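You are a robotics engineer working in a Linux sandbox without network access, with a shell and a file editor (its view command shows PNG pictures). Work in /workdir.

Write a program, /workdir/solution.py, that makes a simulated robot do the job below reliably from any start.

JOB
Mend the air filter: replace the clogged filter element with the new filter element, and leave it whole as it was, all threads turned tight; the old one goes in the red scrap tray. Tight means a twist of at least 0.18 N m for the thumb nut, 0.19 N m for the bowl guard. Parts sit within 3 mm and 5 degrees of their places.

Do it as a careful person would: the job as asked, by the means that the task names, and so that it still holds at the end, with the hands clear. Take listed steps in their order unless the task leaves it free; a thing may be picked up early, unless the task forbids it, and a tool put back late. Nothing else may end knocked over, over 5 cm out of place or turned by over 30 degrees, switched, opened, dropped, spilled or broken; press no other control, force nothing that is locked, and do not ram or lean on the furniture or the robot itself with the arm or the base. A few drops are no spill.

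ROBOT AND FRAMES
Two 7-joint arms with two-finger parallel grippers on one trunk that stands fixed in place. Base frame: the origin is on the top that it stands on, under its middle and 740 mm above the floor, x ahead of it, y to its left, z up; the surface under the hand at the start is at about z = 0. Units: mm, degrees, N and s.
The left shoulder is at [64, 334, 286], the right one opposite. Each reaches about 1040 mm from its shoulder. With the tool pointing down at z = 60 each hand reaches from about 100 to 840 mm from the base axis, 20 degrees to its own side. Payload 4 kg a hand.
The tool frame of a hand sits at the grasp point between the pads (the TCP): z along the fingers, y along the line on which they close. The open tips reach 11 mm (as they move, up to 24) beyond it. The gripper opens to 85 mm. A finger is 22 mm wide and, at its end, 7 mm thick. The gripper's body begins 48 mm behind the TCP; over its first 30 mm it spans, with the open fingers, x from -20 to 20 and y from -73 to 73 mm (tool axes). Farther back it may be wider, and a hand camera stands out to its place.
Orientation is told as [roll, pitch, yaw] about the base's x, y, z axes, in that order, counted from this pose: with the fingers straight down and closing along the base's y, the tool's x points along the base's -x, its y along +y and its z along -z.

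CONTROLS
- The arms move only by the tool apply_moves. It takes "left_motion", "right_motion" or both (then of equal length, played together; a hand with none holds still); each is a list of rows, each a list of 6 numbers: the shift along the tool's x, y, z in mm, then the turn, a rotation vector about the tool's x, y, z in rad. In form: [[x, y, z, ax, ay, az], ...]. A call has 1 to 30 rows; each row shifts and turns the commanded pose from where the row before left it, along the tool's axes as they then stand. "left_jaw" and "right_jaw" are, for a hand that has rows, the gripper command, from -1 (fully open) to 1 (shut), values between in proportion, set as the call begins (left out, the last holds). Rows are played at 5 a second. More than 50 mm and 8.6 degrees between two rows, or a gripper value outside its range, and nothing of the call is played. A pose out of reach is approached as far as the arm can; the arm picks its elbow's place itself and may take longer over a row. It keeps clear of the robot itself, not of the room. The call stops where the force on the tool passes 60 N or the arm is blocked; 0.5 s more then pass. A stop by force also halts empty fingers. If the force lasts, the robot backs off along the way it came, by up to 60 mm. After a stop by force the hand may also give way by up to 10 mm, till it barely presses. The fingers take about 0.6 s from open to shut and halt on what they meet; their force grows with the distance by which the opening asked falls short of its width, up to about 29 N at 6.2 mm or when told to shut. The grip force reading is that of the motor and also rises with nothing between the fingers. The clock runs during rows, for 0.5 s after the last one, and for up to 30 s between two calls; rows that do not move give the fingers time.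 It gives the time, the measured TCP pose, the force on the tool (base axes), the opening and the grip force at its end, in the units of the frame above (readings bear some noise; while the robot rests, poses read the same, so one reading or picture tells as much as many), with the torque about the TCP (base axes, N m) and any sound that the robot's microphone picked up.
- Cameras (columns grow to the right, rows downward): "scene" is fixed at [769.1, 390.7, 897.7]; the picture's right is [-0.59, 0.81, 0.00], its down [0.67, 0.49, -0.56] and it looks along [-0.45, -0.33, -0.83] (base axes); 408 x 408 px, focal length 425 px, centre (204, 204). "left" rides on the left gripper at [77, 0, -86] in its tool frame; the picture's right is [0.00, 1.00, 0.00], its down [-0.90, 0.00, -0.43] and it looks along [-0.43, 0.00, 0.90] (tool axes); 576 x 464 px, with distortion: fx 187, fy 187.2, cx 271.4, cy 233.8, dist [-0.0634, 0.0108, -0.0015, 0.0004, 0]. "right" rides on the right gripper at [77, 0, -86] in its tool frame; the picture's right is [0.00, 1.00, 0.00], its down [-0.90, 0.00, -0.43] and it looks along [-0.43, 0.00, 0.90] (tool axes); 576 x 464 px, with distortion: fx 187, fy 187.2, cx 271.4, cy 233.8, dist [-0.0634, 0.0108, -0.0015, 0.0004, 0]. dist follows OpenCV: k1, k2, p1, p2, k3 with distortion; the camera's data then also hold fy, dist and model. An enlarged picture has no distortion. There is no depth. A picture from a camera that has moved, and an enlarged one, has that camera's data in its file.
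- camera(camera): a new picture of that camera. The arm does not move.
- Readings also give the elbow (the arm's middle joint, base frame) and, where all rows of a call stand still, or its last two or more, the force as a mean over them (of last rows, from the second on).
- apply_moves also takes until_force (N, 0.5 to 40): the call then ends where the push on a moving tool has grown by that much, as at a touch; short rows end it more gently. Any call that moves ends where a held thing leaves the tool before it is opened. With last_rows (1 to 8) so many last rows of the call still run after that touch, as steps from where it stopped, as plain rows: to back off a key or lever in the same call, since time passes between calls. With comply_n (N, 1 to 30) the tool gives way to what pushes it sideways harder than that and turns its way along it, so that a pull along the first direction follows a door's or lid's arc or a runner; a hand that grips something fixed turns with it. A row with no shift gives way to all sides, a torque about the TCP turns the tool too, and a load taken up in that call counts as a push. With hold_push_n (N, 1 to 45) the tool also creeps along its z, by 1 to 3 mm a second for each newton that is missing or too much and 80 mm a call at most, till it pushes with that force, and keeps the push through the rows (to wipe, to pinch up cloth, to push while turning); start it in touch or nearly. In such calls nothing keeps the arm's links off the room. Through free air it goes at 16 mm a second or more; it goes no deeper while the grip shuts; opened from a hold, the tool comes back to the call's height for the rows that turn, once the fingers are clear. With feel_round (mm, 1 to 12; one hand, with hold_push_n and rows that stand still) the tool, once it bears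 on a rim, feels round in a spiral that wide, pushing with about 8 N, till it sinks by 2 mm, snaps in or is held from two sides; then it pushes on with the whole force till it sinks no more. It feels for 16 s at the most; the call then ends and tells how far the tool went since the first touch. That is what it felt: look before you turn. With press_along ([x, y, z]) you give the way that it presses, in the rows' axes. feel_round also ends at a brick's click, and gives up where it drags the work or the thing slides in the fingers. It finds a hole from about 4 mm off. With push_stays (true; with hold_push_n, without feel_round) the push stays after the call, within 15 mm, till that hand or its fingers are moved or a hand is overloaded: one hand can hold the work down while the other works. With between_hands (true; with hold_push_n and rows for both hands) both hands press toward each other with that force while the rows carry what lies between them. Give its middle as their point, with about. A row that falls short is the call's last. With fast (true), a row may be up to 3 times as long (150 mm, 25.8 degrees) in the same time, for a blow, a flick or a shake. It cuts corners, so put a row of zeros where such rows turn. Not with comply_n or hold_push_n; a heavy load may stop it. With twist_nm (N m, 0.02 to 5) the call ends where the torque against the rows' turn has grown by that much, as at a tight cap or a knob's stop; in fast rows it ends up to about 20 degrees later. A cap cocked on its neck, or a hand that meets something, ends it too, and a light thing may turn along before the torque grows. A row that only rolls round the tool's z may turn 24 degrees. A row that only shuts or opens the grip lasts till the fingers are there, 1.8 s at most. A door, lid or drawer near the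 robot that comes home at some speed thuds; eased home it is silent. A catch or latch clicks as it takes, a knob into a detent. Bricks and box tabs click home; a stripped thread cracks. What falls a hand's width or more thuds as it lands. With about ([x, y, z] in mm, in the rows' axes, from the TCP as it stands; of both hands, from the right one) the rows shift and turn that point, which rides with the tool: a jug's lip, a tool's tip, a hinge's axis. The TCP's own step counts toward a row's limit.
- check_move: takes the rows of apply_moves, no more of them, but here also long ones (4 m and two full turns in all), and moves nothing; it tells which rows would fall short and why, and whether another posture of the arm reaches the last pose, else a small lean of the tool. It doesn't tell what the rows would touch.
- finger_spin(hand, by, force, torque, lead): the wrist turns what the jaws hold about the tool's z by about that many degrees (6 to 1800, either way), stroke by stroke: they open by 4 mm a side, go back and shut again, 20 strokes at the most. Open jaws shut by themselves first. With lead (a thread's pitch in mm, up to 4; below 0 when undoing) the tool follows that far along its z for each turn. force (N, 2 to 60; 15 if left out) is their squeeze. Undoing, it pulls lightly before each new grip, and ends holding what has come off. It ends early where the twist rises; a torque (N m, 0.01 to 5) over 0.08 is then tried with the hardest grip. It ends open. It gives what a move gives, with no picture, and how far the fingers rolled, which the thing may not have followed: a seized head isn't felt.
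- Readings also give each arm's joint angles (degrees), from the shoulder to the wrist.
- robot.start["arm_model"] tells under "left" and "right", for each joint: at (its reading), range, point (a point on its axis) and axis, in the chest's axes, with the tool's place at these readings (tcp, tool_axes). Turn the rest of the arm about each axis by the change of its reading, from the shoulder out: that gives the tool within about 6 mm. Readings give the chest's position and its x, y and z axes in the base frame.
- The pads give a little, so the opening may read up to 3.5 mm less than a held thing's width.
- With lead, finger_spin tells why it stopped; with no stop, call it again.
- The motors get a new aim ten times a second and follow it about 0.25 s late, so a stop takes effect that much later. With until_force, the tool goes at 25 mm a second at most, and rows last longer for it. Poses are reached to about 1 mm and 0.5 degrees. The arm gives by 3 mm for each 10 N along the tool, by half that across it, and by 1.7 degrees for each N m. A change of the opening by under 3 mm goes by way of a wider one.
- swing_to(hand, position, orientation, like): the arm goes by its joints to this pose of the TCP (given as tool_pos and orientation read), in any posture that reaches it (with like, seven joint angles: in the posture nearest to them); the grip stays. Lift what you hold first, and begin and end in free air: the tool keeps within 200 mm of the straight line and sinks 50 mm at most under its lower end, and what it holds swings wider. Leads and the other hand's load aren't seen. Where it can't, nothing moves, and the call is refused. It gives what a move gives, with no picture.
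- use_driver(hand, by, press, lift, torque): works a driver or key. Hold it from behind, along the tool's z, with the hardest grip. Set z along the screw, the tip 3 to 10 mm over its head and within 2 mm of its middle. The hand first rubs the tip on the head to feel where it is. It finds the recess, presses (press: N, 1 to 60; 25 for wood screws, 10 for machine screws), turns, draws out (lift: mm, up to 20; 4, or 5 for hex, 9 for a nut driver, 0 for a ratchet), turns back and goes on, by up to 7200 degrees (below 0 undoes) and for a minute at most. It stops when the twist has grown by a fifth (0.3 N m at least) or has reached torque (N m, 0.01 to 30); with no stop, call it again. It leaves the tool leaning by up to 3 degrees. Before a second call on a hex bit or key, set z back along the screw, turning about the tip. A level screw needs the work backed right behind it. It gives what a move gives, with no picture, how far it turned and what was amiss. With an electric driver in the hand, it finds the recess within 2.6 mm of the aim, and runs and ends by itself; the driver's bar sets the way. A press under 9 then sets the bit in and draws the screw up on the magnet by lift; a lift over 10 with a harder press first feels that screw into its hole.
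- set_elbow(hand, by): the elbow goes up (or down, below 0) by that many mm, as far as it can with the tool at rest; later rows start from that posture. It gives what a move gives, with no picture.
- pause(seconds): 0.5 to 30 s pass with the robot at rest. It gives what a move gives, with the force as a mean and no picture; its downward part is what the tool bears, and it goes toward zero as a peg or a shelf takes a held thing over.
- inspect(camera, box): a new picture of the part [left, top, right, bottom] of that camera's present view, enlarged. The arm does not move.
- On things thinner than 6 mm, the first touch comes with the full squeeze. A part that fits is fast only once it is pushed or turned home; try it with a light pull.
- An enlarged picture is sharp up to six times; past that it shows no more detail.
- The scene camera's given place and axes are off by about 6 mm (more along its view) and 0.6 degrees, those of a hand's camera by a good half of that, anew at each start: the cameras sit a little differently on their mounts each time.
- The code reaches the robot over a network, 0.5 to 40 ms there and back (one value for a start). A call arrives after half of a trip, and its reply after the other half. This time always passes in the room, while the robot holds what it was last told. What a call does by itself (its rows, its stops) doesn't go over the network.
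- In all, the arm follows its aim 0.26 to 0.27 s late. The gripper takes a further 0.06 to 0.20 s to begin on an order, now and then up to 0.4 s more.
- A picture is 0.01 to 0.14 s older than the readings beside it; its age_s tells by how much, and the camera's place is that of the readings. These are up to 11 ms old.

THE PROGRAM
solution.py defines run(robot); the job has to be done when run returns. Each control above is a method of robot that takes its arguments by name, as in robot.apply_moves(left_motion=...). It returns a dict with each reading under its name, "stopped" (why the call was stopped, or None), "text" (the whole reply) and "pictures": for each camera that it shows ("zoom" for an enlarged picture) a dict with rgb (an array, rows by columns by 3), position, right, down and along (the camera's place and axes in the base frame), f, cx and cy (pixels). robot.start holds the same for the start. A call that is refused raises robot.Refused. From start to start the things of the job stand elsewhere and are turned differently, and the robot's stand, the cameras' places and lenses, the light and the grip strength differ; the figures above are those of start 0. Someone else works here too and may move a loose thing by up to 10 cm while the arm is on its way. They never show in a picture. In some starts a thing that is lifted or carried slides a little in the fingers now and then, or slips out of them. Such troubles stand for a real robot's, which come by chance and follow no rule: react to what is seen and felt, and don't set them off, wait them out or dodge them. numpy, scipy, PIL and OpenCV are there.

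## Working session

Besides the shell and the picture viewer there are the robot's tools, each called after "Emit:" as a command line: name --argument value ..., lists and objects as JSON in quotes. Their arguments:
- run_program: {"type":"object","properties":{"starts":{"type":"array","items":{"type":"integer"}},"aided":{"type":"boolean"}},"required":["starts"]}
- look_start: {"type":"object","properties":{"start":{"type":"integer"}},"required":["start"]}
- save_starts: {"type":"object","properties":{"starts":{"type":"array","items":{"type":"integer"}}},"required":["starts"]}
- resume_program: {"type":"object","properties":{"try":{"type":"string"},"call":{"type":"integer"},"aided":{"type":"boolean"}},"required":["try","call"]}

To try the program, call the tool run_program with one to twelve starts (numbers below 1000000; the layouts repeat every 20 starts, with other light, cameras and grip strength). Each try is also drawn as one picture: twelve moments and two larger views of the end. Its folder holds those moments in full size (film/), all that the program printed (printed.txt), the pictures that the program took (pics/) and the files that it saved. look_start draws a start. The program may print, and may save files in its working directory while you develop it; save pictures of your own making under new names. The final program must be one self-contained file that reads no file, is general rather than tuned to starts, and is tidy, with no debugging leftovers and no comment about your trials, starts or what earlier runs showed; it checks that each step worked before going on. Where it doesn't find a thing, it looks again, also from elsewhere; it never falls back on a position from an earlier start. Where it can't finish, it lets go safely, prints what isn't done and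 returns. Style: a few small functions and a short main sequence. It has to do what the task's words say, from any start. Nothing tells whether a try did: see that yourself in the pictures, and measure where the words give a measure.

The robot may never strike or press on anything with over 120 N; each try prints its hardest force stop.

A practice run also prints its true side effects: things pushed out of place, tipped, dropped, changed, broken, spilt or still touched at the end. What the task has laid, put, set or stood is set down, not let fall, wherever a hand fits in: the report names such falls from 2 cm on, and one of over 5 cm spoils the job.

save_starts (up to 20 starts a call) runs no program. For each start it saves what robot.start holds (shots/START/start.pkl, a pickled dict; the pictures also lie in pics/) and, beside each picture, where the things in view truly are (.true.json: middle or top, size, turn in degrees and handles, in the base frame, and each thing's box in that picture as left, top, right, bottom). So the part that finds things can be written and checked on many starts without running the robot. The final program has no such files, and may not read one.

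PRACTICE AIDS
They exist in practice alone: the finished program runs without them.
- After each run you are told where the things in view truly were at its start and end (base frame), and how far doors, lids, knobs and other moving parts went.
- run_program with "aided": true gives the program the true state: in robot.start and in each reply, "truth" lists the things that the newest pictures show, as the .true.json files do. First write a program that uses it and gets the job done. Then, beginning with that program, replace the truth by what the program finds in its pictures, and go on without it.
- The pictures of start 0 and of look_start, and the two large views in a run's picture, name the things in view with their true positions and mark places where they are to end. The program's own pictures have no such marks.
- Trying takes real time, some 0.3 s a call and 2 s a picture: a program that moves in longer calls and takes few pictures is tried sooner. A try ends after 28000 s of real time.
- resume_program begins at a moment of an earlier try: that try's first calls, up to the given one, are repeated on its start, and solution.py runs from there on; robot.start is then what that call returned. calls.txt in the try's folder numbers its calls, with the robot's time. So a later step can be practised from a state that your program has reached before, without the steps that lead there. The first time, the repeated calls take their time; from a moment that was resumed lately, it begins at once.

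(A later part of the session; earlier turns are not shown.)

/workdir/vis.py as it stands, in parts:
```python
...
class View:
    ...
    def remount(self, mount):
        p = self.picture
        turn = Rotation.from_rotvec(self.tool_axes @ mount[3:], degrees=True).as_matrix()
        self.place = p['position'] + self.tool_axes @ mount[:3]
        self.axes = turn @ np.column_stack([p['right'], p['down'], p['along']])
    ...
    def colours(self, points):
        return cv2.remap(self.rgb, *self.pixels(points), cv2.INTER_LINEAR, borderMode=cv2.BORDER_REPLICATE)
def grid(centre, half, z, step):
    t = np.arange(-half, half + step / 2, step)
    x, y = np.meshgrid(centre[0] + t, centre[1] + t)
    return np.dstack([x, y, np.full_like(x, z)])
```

View /workdir/v/a.png

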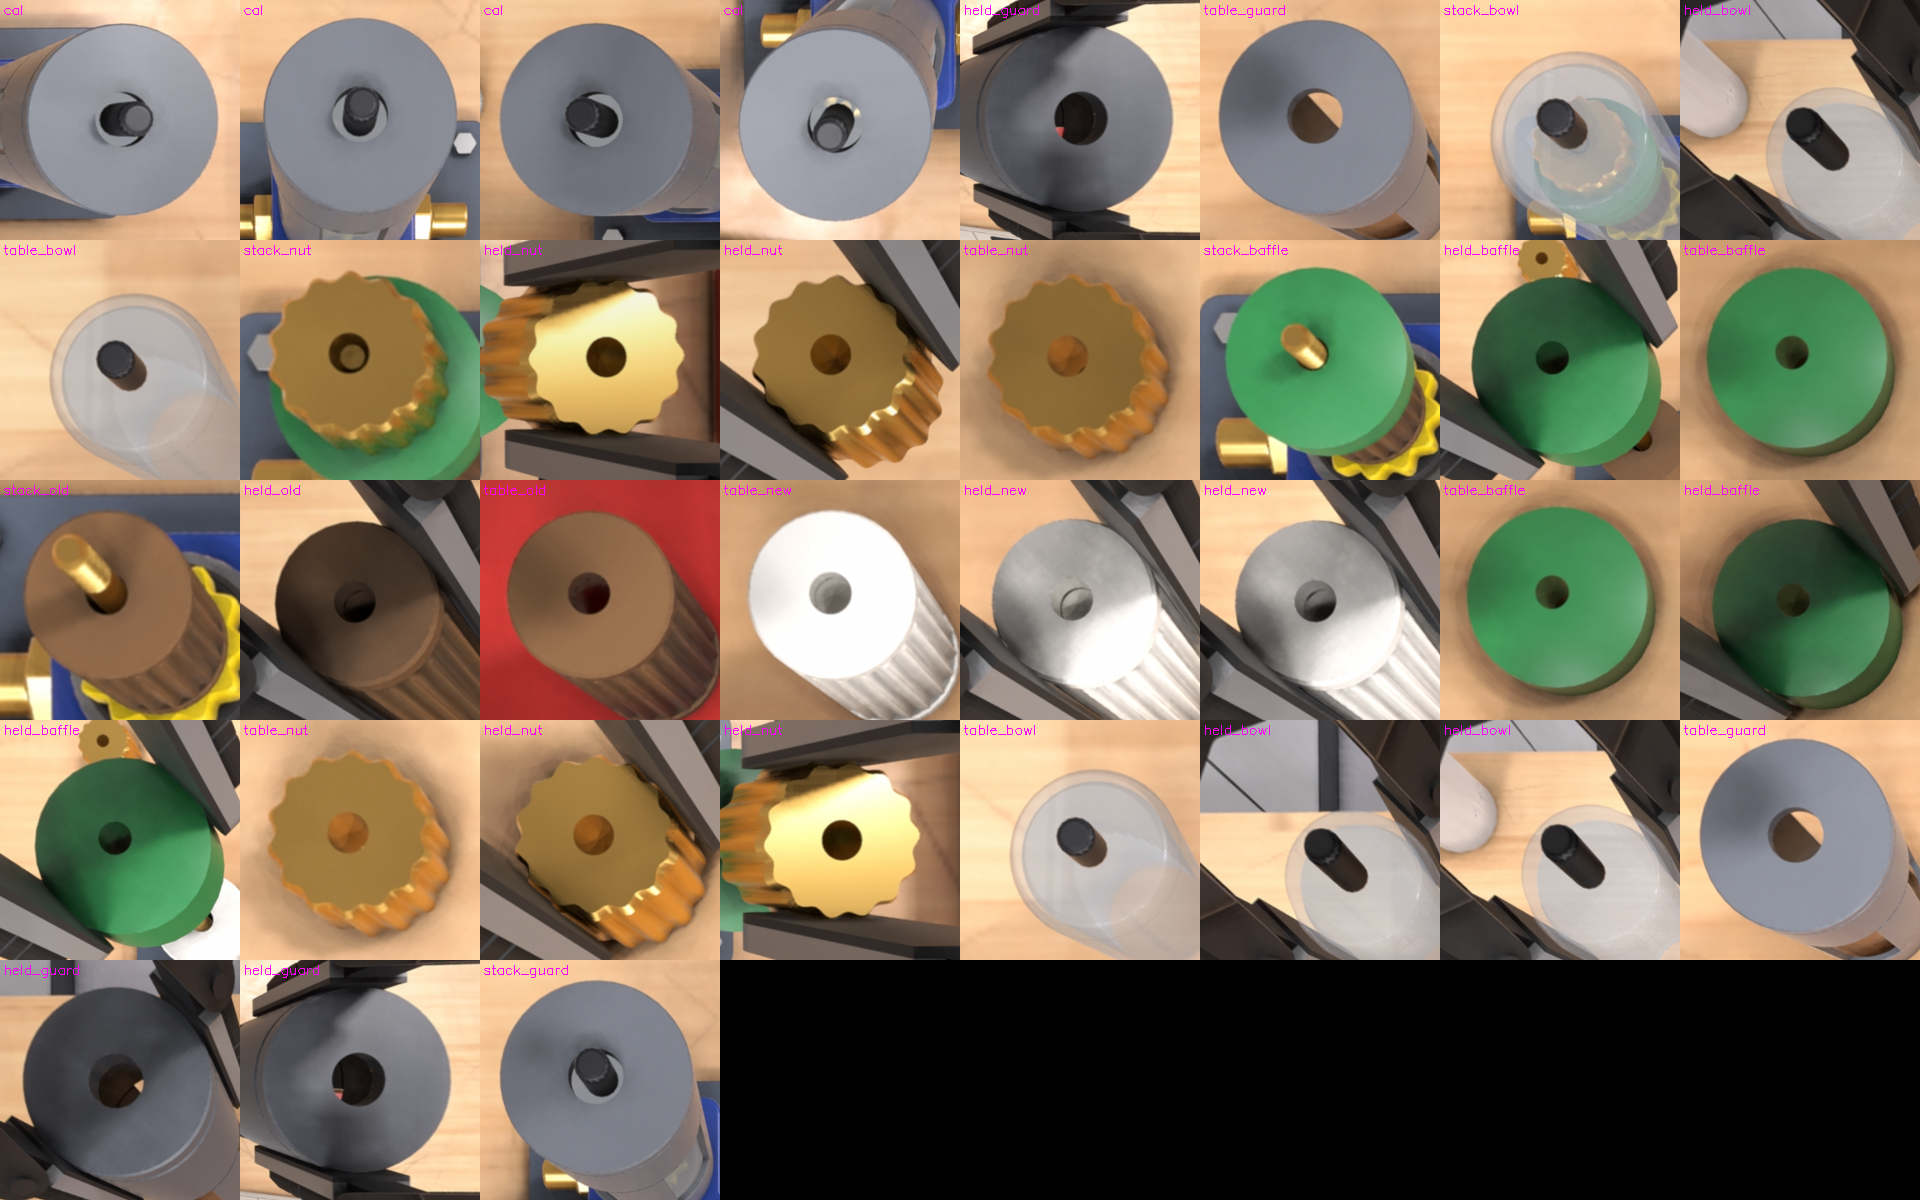

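```bash
cd /workdir; cat >> vis.py <<'E'
def ring_match(view, points, radius, width=0.0, far_side=False):
    """For each point of a level grid: how well edges follow a circle round it (-1 to 1)."""
    step = points[0, 1, 0] - points[0, 0, 0]
    plan = cv2.GaussianBlur(view.colours(points), (0, 0), 1.0)
    slope = cv2.Sobel(plan, -1, 1, 0) + 1j * cv2.Sobel(plan, -1, 0, 1)
    edges = (slope ** 2).sum(2)
    edges /= abs(edges) + (FLOOR * (plan.mean(2) + 40)) ** 2
    spread = 1.0 + width / step
    n = int(radius / step + 3 * spread)
    offset = np.add.outer(1j * np.arange(-n, n + 1), np.arange(-n, n + 1))
    ring = np.exp(-0.5 * ((abs(offset) - radius / step) / spread) ** 2)
    if far_side:
        towards = complex(*(points.mean((0, 1)) - view.place)[:2])
        ring *= (offset / towards).real <= 0
    return fftconvolve(edges, ring / ring.sum() * np.exp(-2j * np.angle(offset)), 'same').real
FLOOR=0.25
def peak(score, points):
    i, j = np.unravel_index(score[1:-1,1:-1].argmax(), (len(score)-2,)*2); i+=1; j+=1
    w = np.maximum(score[i-1:i+2, j-1:j+2] - score[i-1:i+2, j-1:j+2].min(), 1e-9)
    return score[i, j], (points[i-1:i+2, j-1:j+2] * w[..., None]).sum((0, 1)) / w.sum()
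E
cat > t2.py <<'E'
from vis import *
import pickle,glob
np.set_printoptions(precision=2,suppress=True)
L=lambda f:pickle.load(open(f,'rb'))
cal=[L(f) for f in sorted(glob.glob('runs/012_start4/p*cal.pkl'))+['runs/013_start4/p030_stack_guard.pkl']]
obs=[]
for d in cal:
    v=View(d['pic'],d['R']);g=grid([390,-85],40,155.5,.25)
    res=[(peak(ring_match(v,g,r),g),r) for r in np.arange(27,29.1,.1)]
    (s,p),r=max(res,key=lambda a:a[0][0]);print(d['pos'],s,p,r);obs.append((v,p,r))
def resid(q):
    out=[]
    for v,p,r in obs:
        v.remount(np.zeros(6));ray=(p-v.place)@v.axes;h0=v.place[2]-155.5
        v.remount(q[:6]);ray=v.axes@ray;h=v.place[2]-155.5
        out+=[*((v.place+ray*h/-ray[2])[:2]-q[6:])/.15,(r*h/h0-28)/.05]
    return np.r_[out,q[:3]/3,q[3:6]/.35]
q=least_squares(resid,[0]*6+[390,-85]).x;print(q,resid(q))
N=dict(guard='bowl guard',bowl='clear filter bowl',nut='thumb nut',baffle='baffle disc',old='clogged filter element',new='new filter element',cal='bowl guard')
H=dict(guard=105,bowl=103,nut=14,baffle=12,old=40,new=40);G=dict(guard=91,bowl=80,nut=27,baffle=25.5,old=40,new=40)
SE=dict(guard=50.5,bowl=60,nut=128,baffle=116,old=76)
RS=dict(guard=[28,8],bowl=[5],nut=[12.8,3.3],baffle=[19,3.4],old=[15,3.6],new=[15,3.6])
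for f in sorted(glob.glob('runs/012_start4/p*.pkl'))+sorted(glob.glob('runs/013_start4/p*.pkl')):
    d=pickle.load(open(f,'rb'));k=d['tag'].split('_')[-1]
    if k not in H: continue
    v=View(d['pic'],d['R'],q[:6]);w=d['tag'].split('_')[0]
    z={'held':d['pos'][2]-G[k],'table':4*(k=='old'),'stack':SE.get(k)}[w]+H[k]
    o=f[5:]+' '
    for r0 in RS[k]:
        g=grid(d['pos'],r0+7,z,.15)
        res=[(peak(ring_match(v,g,r,far_side=k=='bowl',width=.4*(r0==12.8)),g),r) for r in r0+np.arange(-1.2,1.2,.1)]
        (s,p),r=max(res,key=lambda a:a[0][0]);o+=f'  r {r:.1f} s {s:.2f} off {(d["R"].T@(p-d["pos"]))[:2]}'
    print(o)
E
python3 t2.py
```

```text
[392.5 -83.4 213.9] 0.8645615259315114 [390.71 -85.23 155.5 ] 27.0
[390.1 -85.3 260.1] 0.7800097252925775 [389.98 -86.57 155.5 ] 27.400000000000006
[389.5 -85.3 213.9] 0.8169518147126276 [388.81 -85.24 155.5 ] 27.300000000000004
[389.6 -85.6 260.4] 0.877554511029303 [388.54 -83.56 155.5 ] 27.200000000000003
[390.8 -87.5 229. ] 0.813072928032556 [388.92 -85.96 155.5 ] 27.300000000000004
[  2.48   0.9   -4.54   0.29   0.26   0.02 389.61 -85.  ] [ 0.73 -0.85 -3.09 -0.3   0.36  1.05  0.89 -0.35  3.1  -1.16  0.28 -3.09
 -0.16  0.56  1.49  0.83  0.3  -1.51  0.82  0.76  0.07]
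012_start4/p006_held_guard.pkl   r 27.9 s 0.67 off [-1.31  0.07]  r 8.0 s 0.94 off [-1.95  0.24]
012_start4/p007_table_guard.pkl   r 28.0 s 0.81 off [-1.55 -0.05]  r 8.0 s 0.90 off [-1.88 -0.  ]
012_start4/p008_stack_bowl.pkl   r 4.8 s 0.97 off [-0.85 -1.91]
012_start4/p009_held_bowl.pkl   r 4.7 s 0.97 off [0.2  0.17]
012_start4/p010_table_bowl.pkl   r 4.7 s 0.97 off [-0.57 -0.53]
012_start4/p011_stack_nut.pkl   r 13.8 s 0.42 off [0.31 1.86]  r 3.3 s 0.98 off [-0.87  1.75]
012_start4/p012_held_nut.pkl   r 12.7 s 0.36 off [-2.14  0.23]  r 3.3 s 0.99 off [-2.02  0.13]
013_start4/p000_held_nut.pkl   r 12.5 s 0.36 off [-2.62 -0.25]  r 3.4 s 0.95 off [-2.45 -0.26]
013_start4/p001_table_nut.pkl   r 13.3 s 0.31 off [ 6.64 -0.43]  r 3.4 s 0.71 off [ 1.04 -0.74]
013_start4/p002_stack_baffle.pkl   r 19.3 s 0.84 off [ 1.81 -1.69]  r 2.8 s 0.68 off [ 1.13 -1.71]
013_start4/p003_held_baffle.pkl   r 19.1 s 0.82 off [ 0.79 -0.13]  r 3.6 s 0.94 off [-1.73 -0.15]
013_start4/p004_table_baffle.pkl   r 19.2 s 0.91 off [0.9  3.06]  r 3.5 s 0.95 off [-0.67  3.13]
013_start4/p005_stack_old.pkl   r 15.0 s 0.79 off [0.56 0.1 ]  r 3.1 s 0.66 off [-3.61  0.75]
013_start4/p006_held_old.pkl   r 15.1 s 0.79 off [-1.03 -0.44]  r 3.8 s 0.82 off [-1.74 -0.48]
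013_start4/p007_table_old.pkl   r 15.0 s 0.89 off [-1.51 -0.63]  r 3.7 s 0.95 off [-1.9  -0.63]
013_start4/p011_table_new.pkl   r 15.0 s 0.84 off [-0.48  2.03]  r 3.7 s 0.94 off [-0.9   2.03]
013_start4/p012_held_new.pkl   r 15.0 s 0.58 off [-1.05 -0.32]  r 2.9 s 0.66 off [-0.49 -0.12]
013_start4/p013_held_new.pkl   r 15.1 s 0.66 off [-0.74 -0.42]  r 3.8 s 0.90 off [-1.39 -0.39]
013_start4/p015_table_baffle.pkl   r 19.3 s 0.92 off [2.77 0.43]  r 3.5 s 0.95 off [1.25 0.42]
013_start4/p016_held_baffle.pkl   r 19.3 s 0.84 off [-0.98 -0.09]  r 3.6 s 0.79 off [-3.4 -0.1]
013_start4/p017_held_baffle.pkl   r 19.2 s 0.83 off [-0.38 -0.3 ]  r 3.6 s 0.94 off [-2.94 -0.33]
013_start4/p019_table_nut.pkl   r 13.4 s 0.31 off [4.48 0.89]  r 3.4 s 0.73 off [-1.37  0.66]
013_start4/p020_held_nut.pkl   r 12.9 s 0.35 off [ 6.62 -0.24]  r 3.5 s 0.89 off [-2.71 -0.06]
013_start4/p021_held_nut.pkl   r 12.9 s 0.37 off [-1.86 -0.05]  r 3.3 s 0.99 off [-1.71 -0.1 ]
013_start4/p023_table_bowl.pkl   r 4.8 s 0.98 off [ 3.02 -2.76]
013_start4/p024_held_bowl.pkl   r 4.7 s 0.98 off [-1.75 -0.43]
013_start4/p025_held_bowl.pkl   r 4.7 s 0.97 off [-1.96 -0.1 ]
013_start4/p027_table_guard.pkl   r 28.0 s 0.82 off [-1.13 -1.17]  r 8.0 s 0.89 off [-1.44 -1.12]
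013_start4/p028_held_guard.pkl   r 28.1 s 0.77 off [-1.53 -0.43]  r 8.1 s 0.80 off [-2.28 -0.41]
013_start4/p029_held_guard.pkl   r 28.1 s 0.68 off [-0.85  0.06]  r 8.0 s 0.92 off [-1.37  0.27]
013_start4/p030_stack_guard.pkl   r 28.0 s 0.80 off [ 1.43 -2.36]  r 8.1 s 0.75 off [ 1.02 -2.36]
```

```bash
cd /workdir; cat >> vis.py <<'E'
def tint(rgb):
    """Warmth, greenness and lightness of colours, on a log scale."""
    r, g, b = np.moveaxis(np.log(rgb + 12.0), -1, 0)
    return np.stack([r - b, g - (r + b) / 2, g], -1)
def table_tint(view):
    t = tint(view.colours(grid((400, 0), 330, 0, 4))).reshape(-1, 3)
    warm = t[(t[:, 0] > 0.1) & (abs(t[:, 1]) < 0.2)]
    return np.median(warm[warm[:, 0] > 0.6 * np.percentile(warm[:, 0], 85)], 0)
E
cat > t3.py <<'E'
from vis import *
import pickle,glob,json
np.set_printoptions(precision=2,suppress=True,linewidth=200)
ims=[]
for i in range(20):
    T={}
    for f in glob.glob(f'/workdir/shots/{i}/pics/*.true.json'):
        for t in json.load(open(f))['things']: T[t['name']]=t
    s=pickle.load(open(f'/workdir/shots/{i}/start.pkl','rb'))
    A=np.array(T['bowl guard']['centre'][:2]);N=np.array(T['new filter element']['centre'][:2]);Lf=T['air filter leaflet']['centre']
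    tot=0
    for side in('left','right'):
        v=View(s['pictures'][side],np.eye(3));w=table_tint(v)
        def at(c,z,r):
            a=np.linspace(0,6.28,30);p=np.dstack([c[0]+r*np.cos(a),c[1]+r*np.sin(a),0*a+z]);return np.median(tint(v.colours(p))[0],0)-w
        g=grid((420,0),400,155.5,1.5);m=ring_match(v,g,28,1);sc,p=peak(m,g)
        g2=grid((420,0),400,40,1.5);m2=ring_match(v,g2,15,0.5);sc2,p2=peak(m2,g2)
        print(i,side[0],w,'guard',at(A,155,18),'new',at(N,40,10),'leaf',at(Lf,133,70),f'{sc:.2f}',(p[:2]-A).round(),f'{sc2:.2f}',(p2[:2]-N).round())
        t=tint(v.rgb)-w
        t=cv2.GaussianBlur(t.astype(np.float32),(0,0),1)
        m=(t[...,0]>-.6*w[0])&(t[...,0]<.45)&(abs(t[...,1])<.14)&(t[...,2]>-.7)
        im=v.rgb.copy();im[~m]=im[~m]*.5+[0,0,127];ims.append(cv2.resize(im.astype(np.uint8)[:350],None,fx=.55,fy=.55))
cols=6
while len(ims)%cols:ims.append(ims[0]*0)
cv2.imwrite('v/a.png',np.vstack([np.hstack(ims[i:i+cols]) for i in range(0,len(ims),cols)])[...,::-1])
E
python3 t3.py
```

```text
0 l [0.47 0.01 5.25] guard [-0.5  -0.04 -0.32] new [-0.4  -0.02  0.29] leaf [-0.38 -0.01  0.24] 0.60 [-1.  1.] 0.85 [-2. -0.]
0 r [0.41 0.02 5.37] guard [-0.47 -0.04 -0.21] new [-0.32 -0.04 -0.36] leaf [-0.38 -0.01  0.21] 0.63 [-2. -5.] 0.52 [-369. -414.]
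1 l [0.53 0.04 5.29] guard [-0.5  -0.04 -0.25] new [-0.51 -0.03  0.3 ] leaf [-0.36 -0.02  0.05] 0.65 [-1. -2.] 0.85 [-0. -2.]
1 r [0.5  0.04 5.17] guard [-0.48 -0.04 -0.23] new [-0.45 -0.02  0.32] leaf [-0.34 -0.02  0.01] 0.65 [ 1. -2.] 0.85 [ 1. -3.]
2 l [0.33 0.04 5.44] guard [-0.49 -0.03 -0.33] new [-0.32 -0.04  0.15] leaf [-0.33 -0.04  0.15] 0.74 [-1. -2.] 0.71 [ 1. -3.]
2 r [0.39 0.02 5.32] guard [-0.47 -0.03 -0.28] new [-0.34 -0.02  0.14] leaf [-0.34 -0.02  0.13] 0.76 [3. 4.] 0.78 [7. 5.]
3 l [0.4  0.02 5.1 ] guard [-0.49 -0.03 -0.41] new [-0.38 -0.01  0.33] leaf [-0.35 -0.01  0.18] 0.69 [-3. -3.] 0.78 [-2. -5.]
3 r [0.46 0.02 5.09] guard [-0.53 -0.03 -0.42] new [-0.41 -0.01  0.31] leaf [-0.38 -0.02  0.18] 0.56 [-4. -5.] 0.87 [-5. -4.]
4 l [0.47 0.01 5.32] guard [-0.52 -0.04 -0.36] new [-0.44 -0.01  0.26] leaf [-0.34 -0.03  0.06] 0.66 [4. 0.] 0.79 [5. 1.]
4 r [0.4  0.01 5.34] guard [-0.47 -0.04 -0.35] new [-0.39 -0.01  0.24] leaf [-0.3  -0.02  0.01] 0.70 [ 1. -2.] 0.90 [2. 0.]
5 l [ 0.32 -0.    5.27] guard [-0.5  -0.03 -0.33] new [-0.32  0.    0.31] leaf [-0.34 -0.01  0.2 ] 0.68 [-1.  1.] 0.91 [2. 1.]
5 r [ 0.35 -0.    5.27] guard [-0.52 -0.03 -0.44] new [-0.34  0.    0.31] leaf [-0.35 -0.01  0.2 ] 0.62 [ 2. -4.] 0.85 [-0. -4.]
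6 l [0.49 0.02 5.23] guard [-0.54 -0.04 -0.36] new [-0.39 -0.01  0.27] leaf [-0.37 -0.02  0.16] 0.71 [-4.  1.] 0.85 [-6.  0.]
6 r [0.42 0.02 5.13] guard [-0.48 -0.03 -0.24] new [-0.37 -0.01  0.32] leaf [-0.33 -0.01  0.13] 0.71 [-0.  1.] 0.87 [-1. -1.]
7 l [0.37 0.01 5.4 ] guard [-0.48 -0.05 -0.36] new [-0.36 -0.01  0.18] leaf [-0.33 -0.02  0.11] 0.67 [-3. -5.] 0.66 [ -23. -295.]
7 r [0.43 0.02 5.37] guard [-0.46 -0.04 -0.26] new [-0.41 -0.01  0.22] leaf [-0.32 -0.02  0.08] 0.68 [-3. -0.] 0.84 [-2. -3.]
8 l [0.45 0.02 5.16] guard [-0.47 -0.03 -0.32] new [-0.41 -0.01  0.31] leaf [-0.35 -0.01  0.11] 0.63 [-1.  6.] 0.88 [5. 1.]
8 r [0.52 0.03 5.14] guard [-0.52 -0.04 -0.37] new [ 0.02  0.   -0.05] leaf [-0.4  -0.02  0.23] 0.55 [ 0. -3.] 0.63 [298. 270.]
9 l [0.33 0.03 5.3 ] guard [-0.45 -0.03 -0.28] new [-0.34 -0.02  0.23] leaf [-0.34 -0.02  0.16] 0.66 [-2.  2.] 0.80 [-2.  2.]
9 r [0.46 0.02 5.13] guard [-0.54 -0.04 -0.37] new [-0.42 -0.02  0.34] leaf [-0.4  -0.02  0.29] 0.55 [ 1. -8.] 0.89 [ 1. -5.]
10 l [0.44 0.02 5.2 ] guard [-0.48 -0.03 -0.44] new [-0.32 -0.01  0.05] leaf [-0.35 -0.01  0.11] 0.74 [-5. -9.] 0.88 [-10.  -8.]
10 r [0.27 0.04 5.15] guard [-0.52 -0.03 -0.43] new [-0.43 -0.01  0.37] leaf [-0.37 -0.02  0.13] 0.63 [-4.  1.] 0.89 [-5.  1.]
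11 l [0.46 0.02 5.37] guard [-0.45 -0.05 -0.38] new [-0.45 -0.02  0.21] leaf [-0.35 -0.01  0.14] 0.72 [ 3. -4.] 0.83 [ 3. -4.]
11 r [0.56 0.02 5.32] guard [-0.46 -0.06 -0.46] new [-0.53 -0.01  0.26] leaf [-0.37 -0.02  0.15] 0.67 [-3.  3.] 0.87 [-4.  2.]
12 l [0.44 0.03 5.21] guard [-0.49 -0.04 -0.53] new [-0.39 -0.01  0.24] leaf [-0.33 -0.02 -0.1 ] 0.69 [-2.  3.] 0.94 [-2.  0.]
12 r [0.54 0.02 5.22] guard [-0.5  -0.03 -0.52] new [-0.39 -0.01  0.23] leaf [-0.34 -0.02  0.06] 0.72 [ 1. -1.] 0.89 [ 0. -2.]
13 l [0.56 0.03 5.09] guard [-0.52 -0.04 -0.35] new [-0.23 -0.01  0.13] leaf [-0.39 -0.02  0.24] 0.54 [-8.  4.] 0.86 [-11.   3.]
13 r [0.54 0.01 5.17] guard [-0.47 -0.03 -0.22] new [-0.4  -0.01  0.3 ] leaf [-0.35 -0.01  0.16] 0.72 [ 1. -2.] 0.87 [ 2. -3.]
14 l [0.29 0.07 5.5 ] guard [-0.41 -0.09 -0.24] new [-0.29 -0.07  0.08] leaf [-0.24 -0.08  0.01] 0.68 [ 1. -1.] 0.60 [155. -12.]
14 r [0.43 0.02 5.32] guard [-0.48 -0.03 -0.24] new [-0.42 -0.02  0.27] leaf [-0.32 -0.02 -0.14] 0.64 [2. 2.] 0.88 [3. 3.]
15 l [0.6  0.01 5.  ] guard [-0.54 -0.04 -0.26] new [-0.45 -0.02  0.37] leaf [-0.39 -0.02  0.08] 0.69 [-0. -3.] 0.88 [-0. -3.]
15 r [0.39 0.03 5.19] guard [-0.53 -0.04 -0.34] new [-0.43 -0.02  0.35] leaf [-0.37 -0.02  0.11] 0.62 [-0. -2.] 0.90 [-1. -2.]
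16 l [0.51 0.02 5.33] guard [-0.48 -0.04 -0.42] new [-0.48 -0.01  0.26] leaf [-0.34 -0.02  0.1 ] 0.69 [-2. -2.] 0.81 [-2. -3.]
16 r [0.44 0.04 5.28] guard [-0.5  -0.03 -0.39] new [-0.4  -0.03  0.25] leaf [-0.35 -0.01  0.14] 0.53 [-1.  4.] 0.87 [-1.  6.]
17 l [0.44 0.02 5.18] guard [-0.49 -0.04 -0.35] new [-0.42 -0.02  0.3 ] leaf [-0.32 -0.02 -0.03] 0.76 [ 0. -4.] 0.85 [-1. -4.]
17 r [0.45 0.01 5.32] guard [-0.5  -0.04 -0.36] new [-0.45 -0.01  0.27] leaf [-0.34 -0.02  0.08] 0.71 [-1. -1.] 0.80 [ 1. -1.]
18 l [0.35 0.02 5.4 ] guard [-0.46 -0.04 -0.36] new [-0.34 -0.02  0.17] leaf [-0.32 -0.02  0.04] 0.72 [4. 4.] 0.75 [6. 5.]
18 r [0.35 0.03 5.38] guard [-0.46 -0.04 -0.35] new [-0.33 -0.03  0.12] leaf [-0.33 -0.02  0.1 ] 0.67 [-5. -6.] 0.86 [-4. -6.]
19 l [0.49 0.03 5.22] guard [-0.48 -0.03 -0.42] new [-0.39 -0.01  0.19] leaf [-0.34 -0.01  0.1 ] 0.64 [-1.  4.] 0.85 [5. 6.]
19 r [0.5  0.02 5.34] guard [-0.49 -0.04 -0.42] new [-0.5  -0.02  0.25] leaf [-0.36 -0.02  0.15] 0.73 [-1.  0.] 0.83 [ 3. -1.]
```

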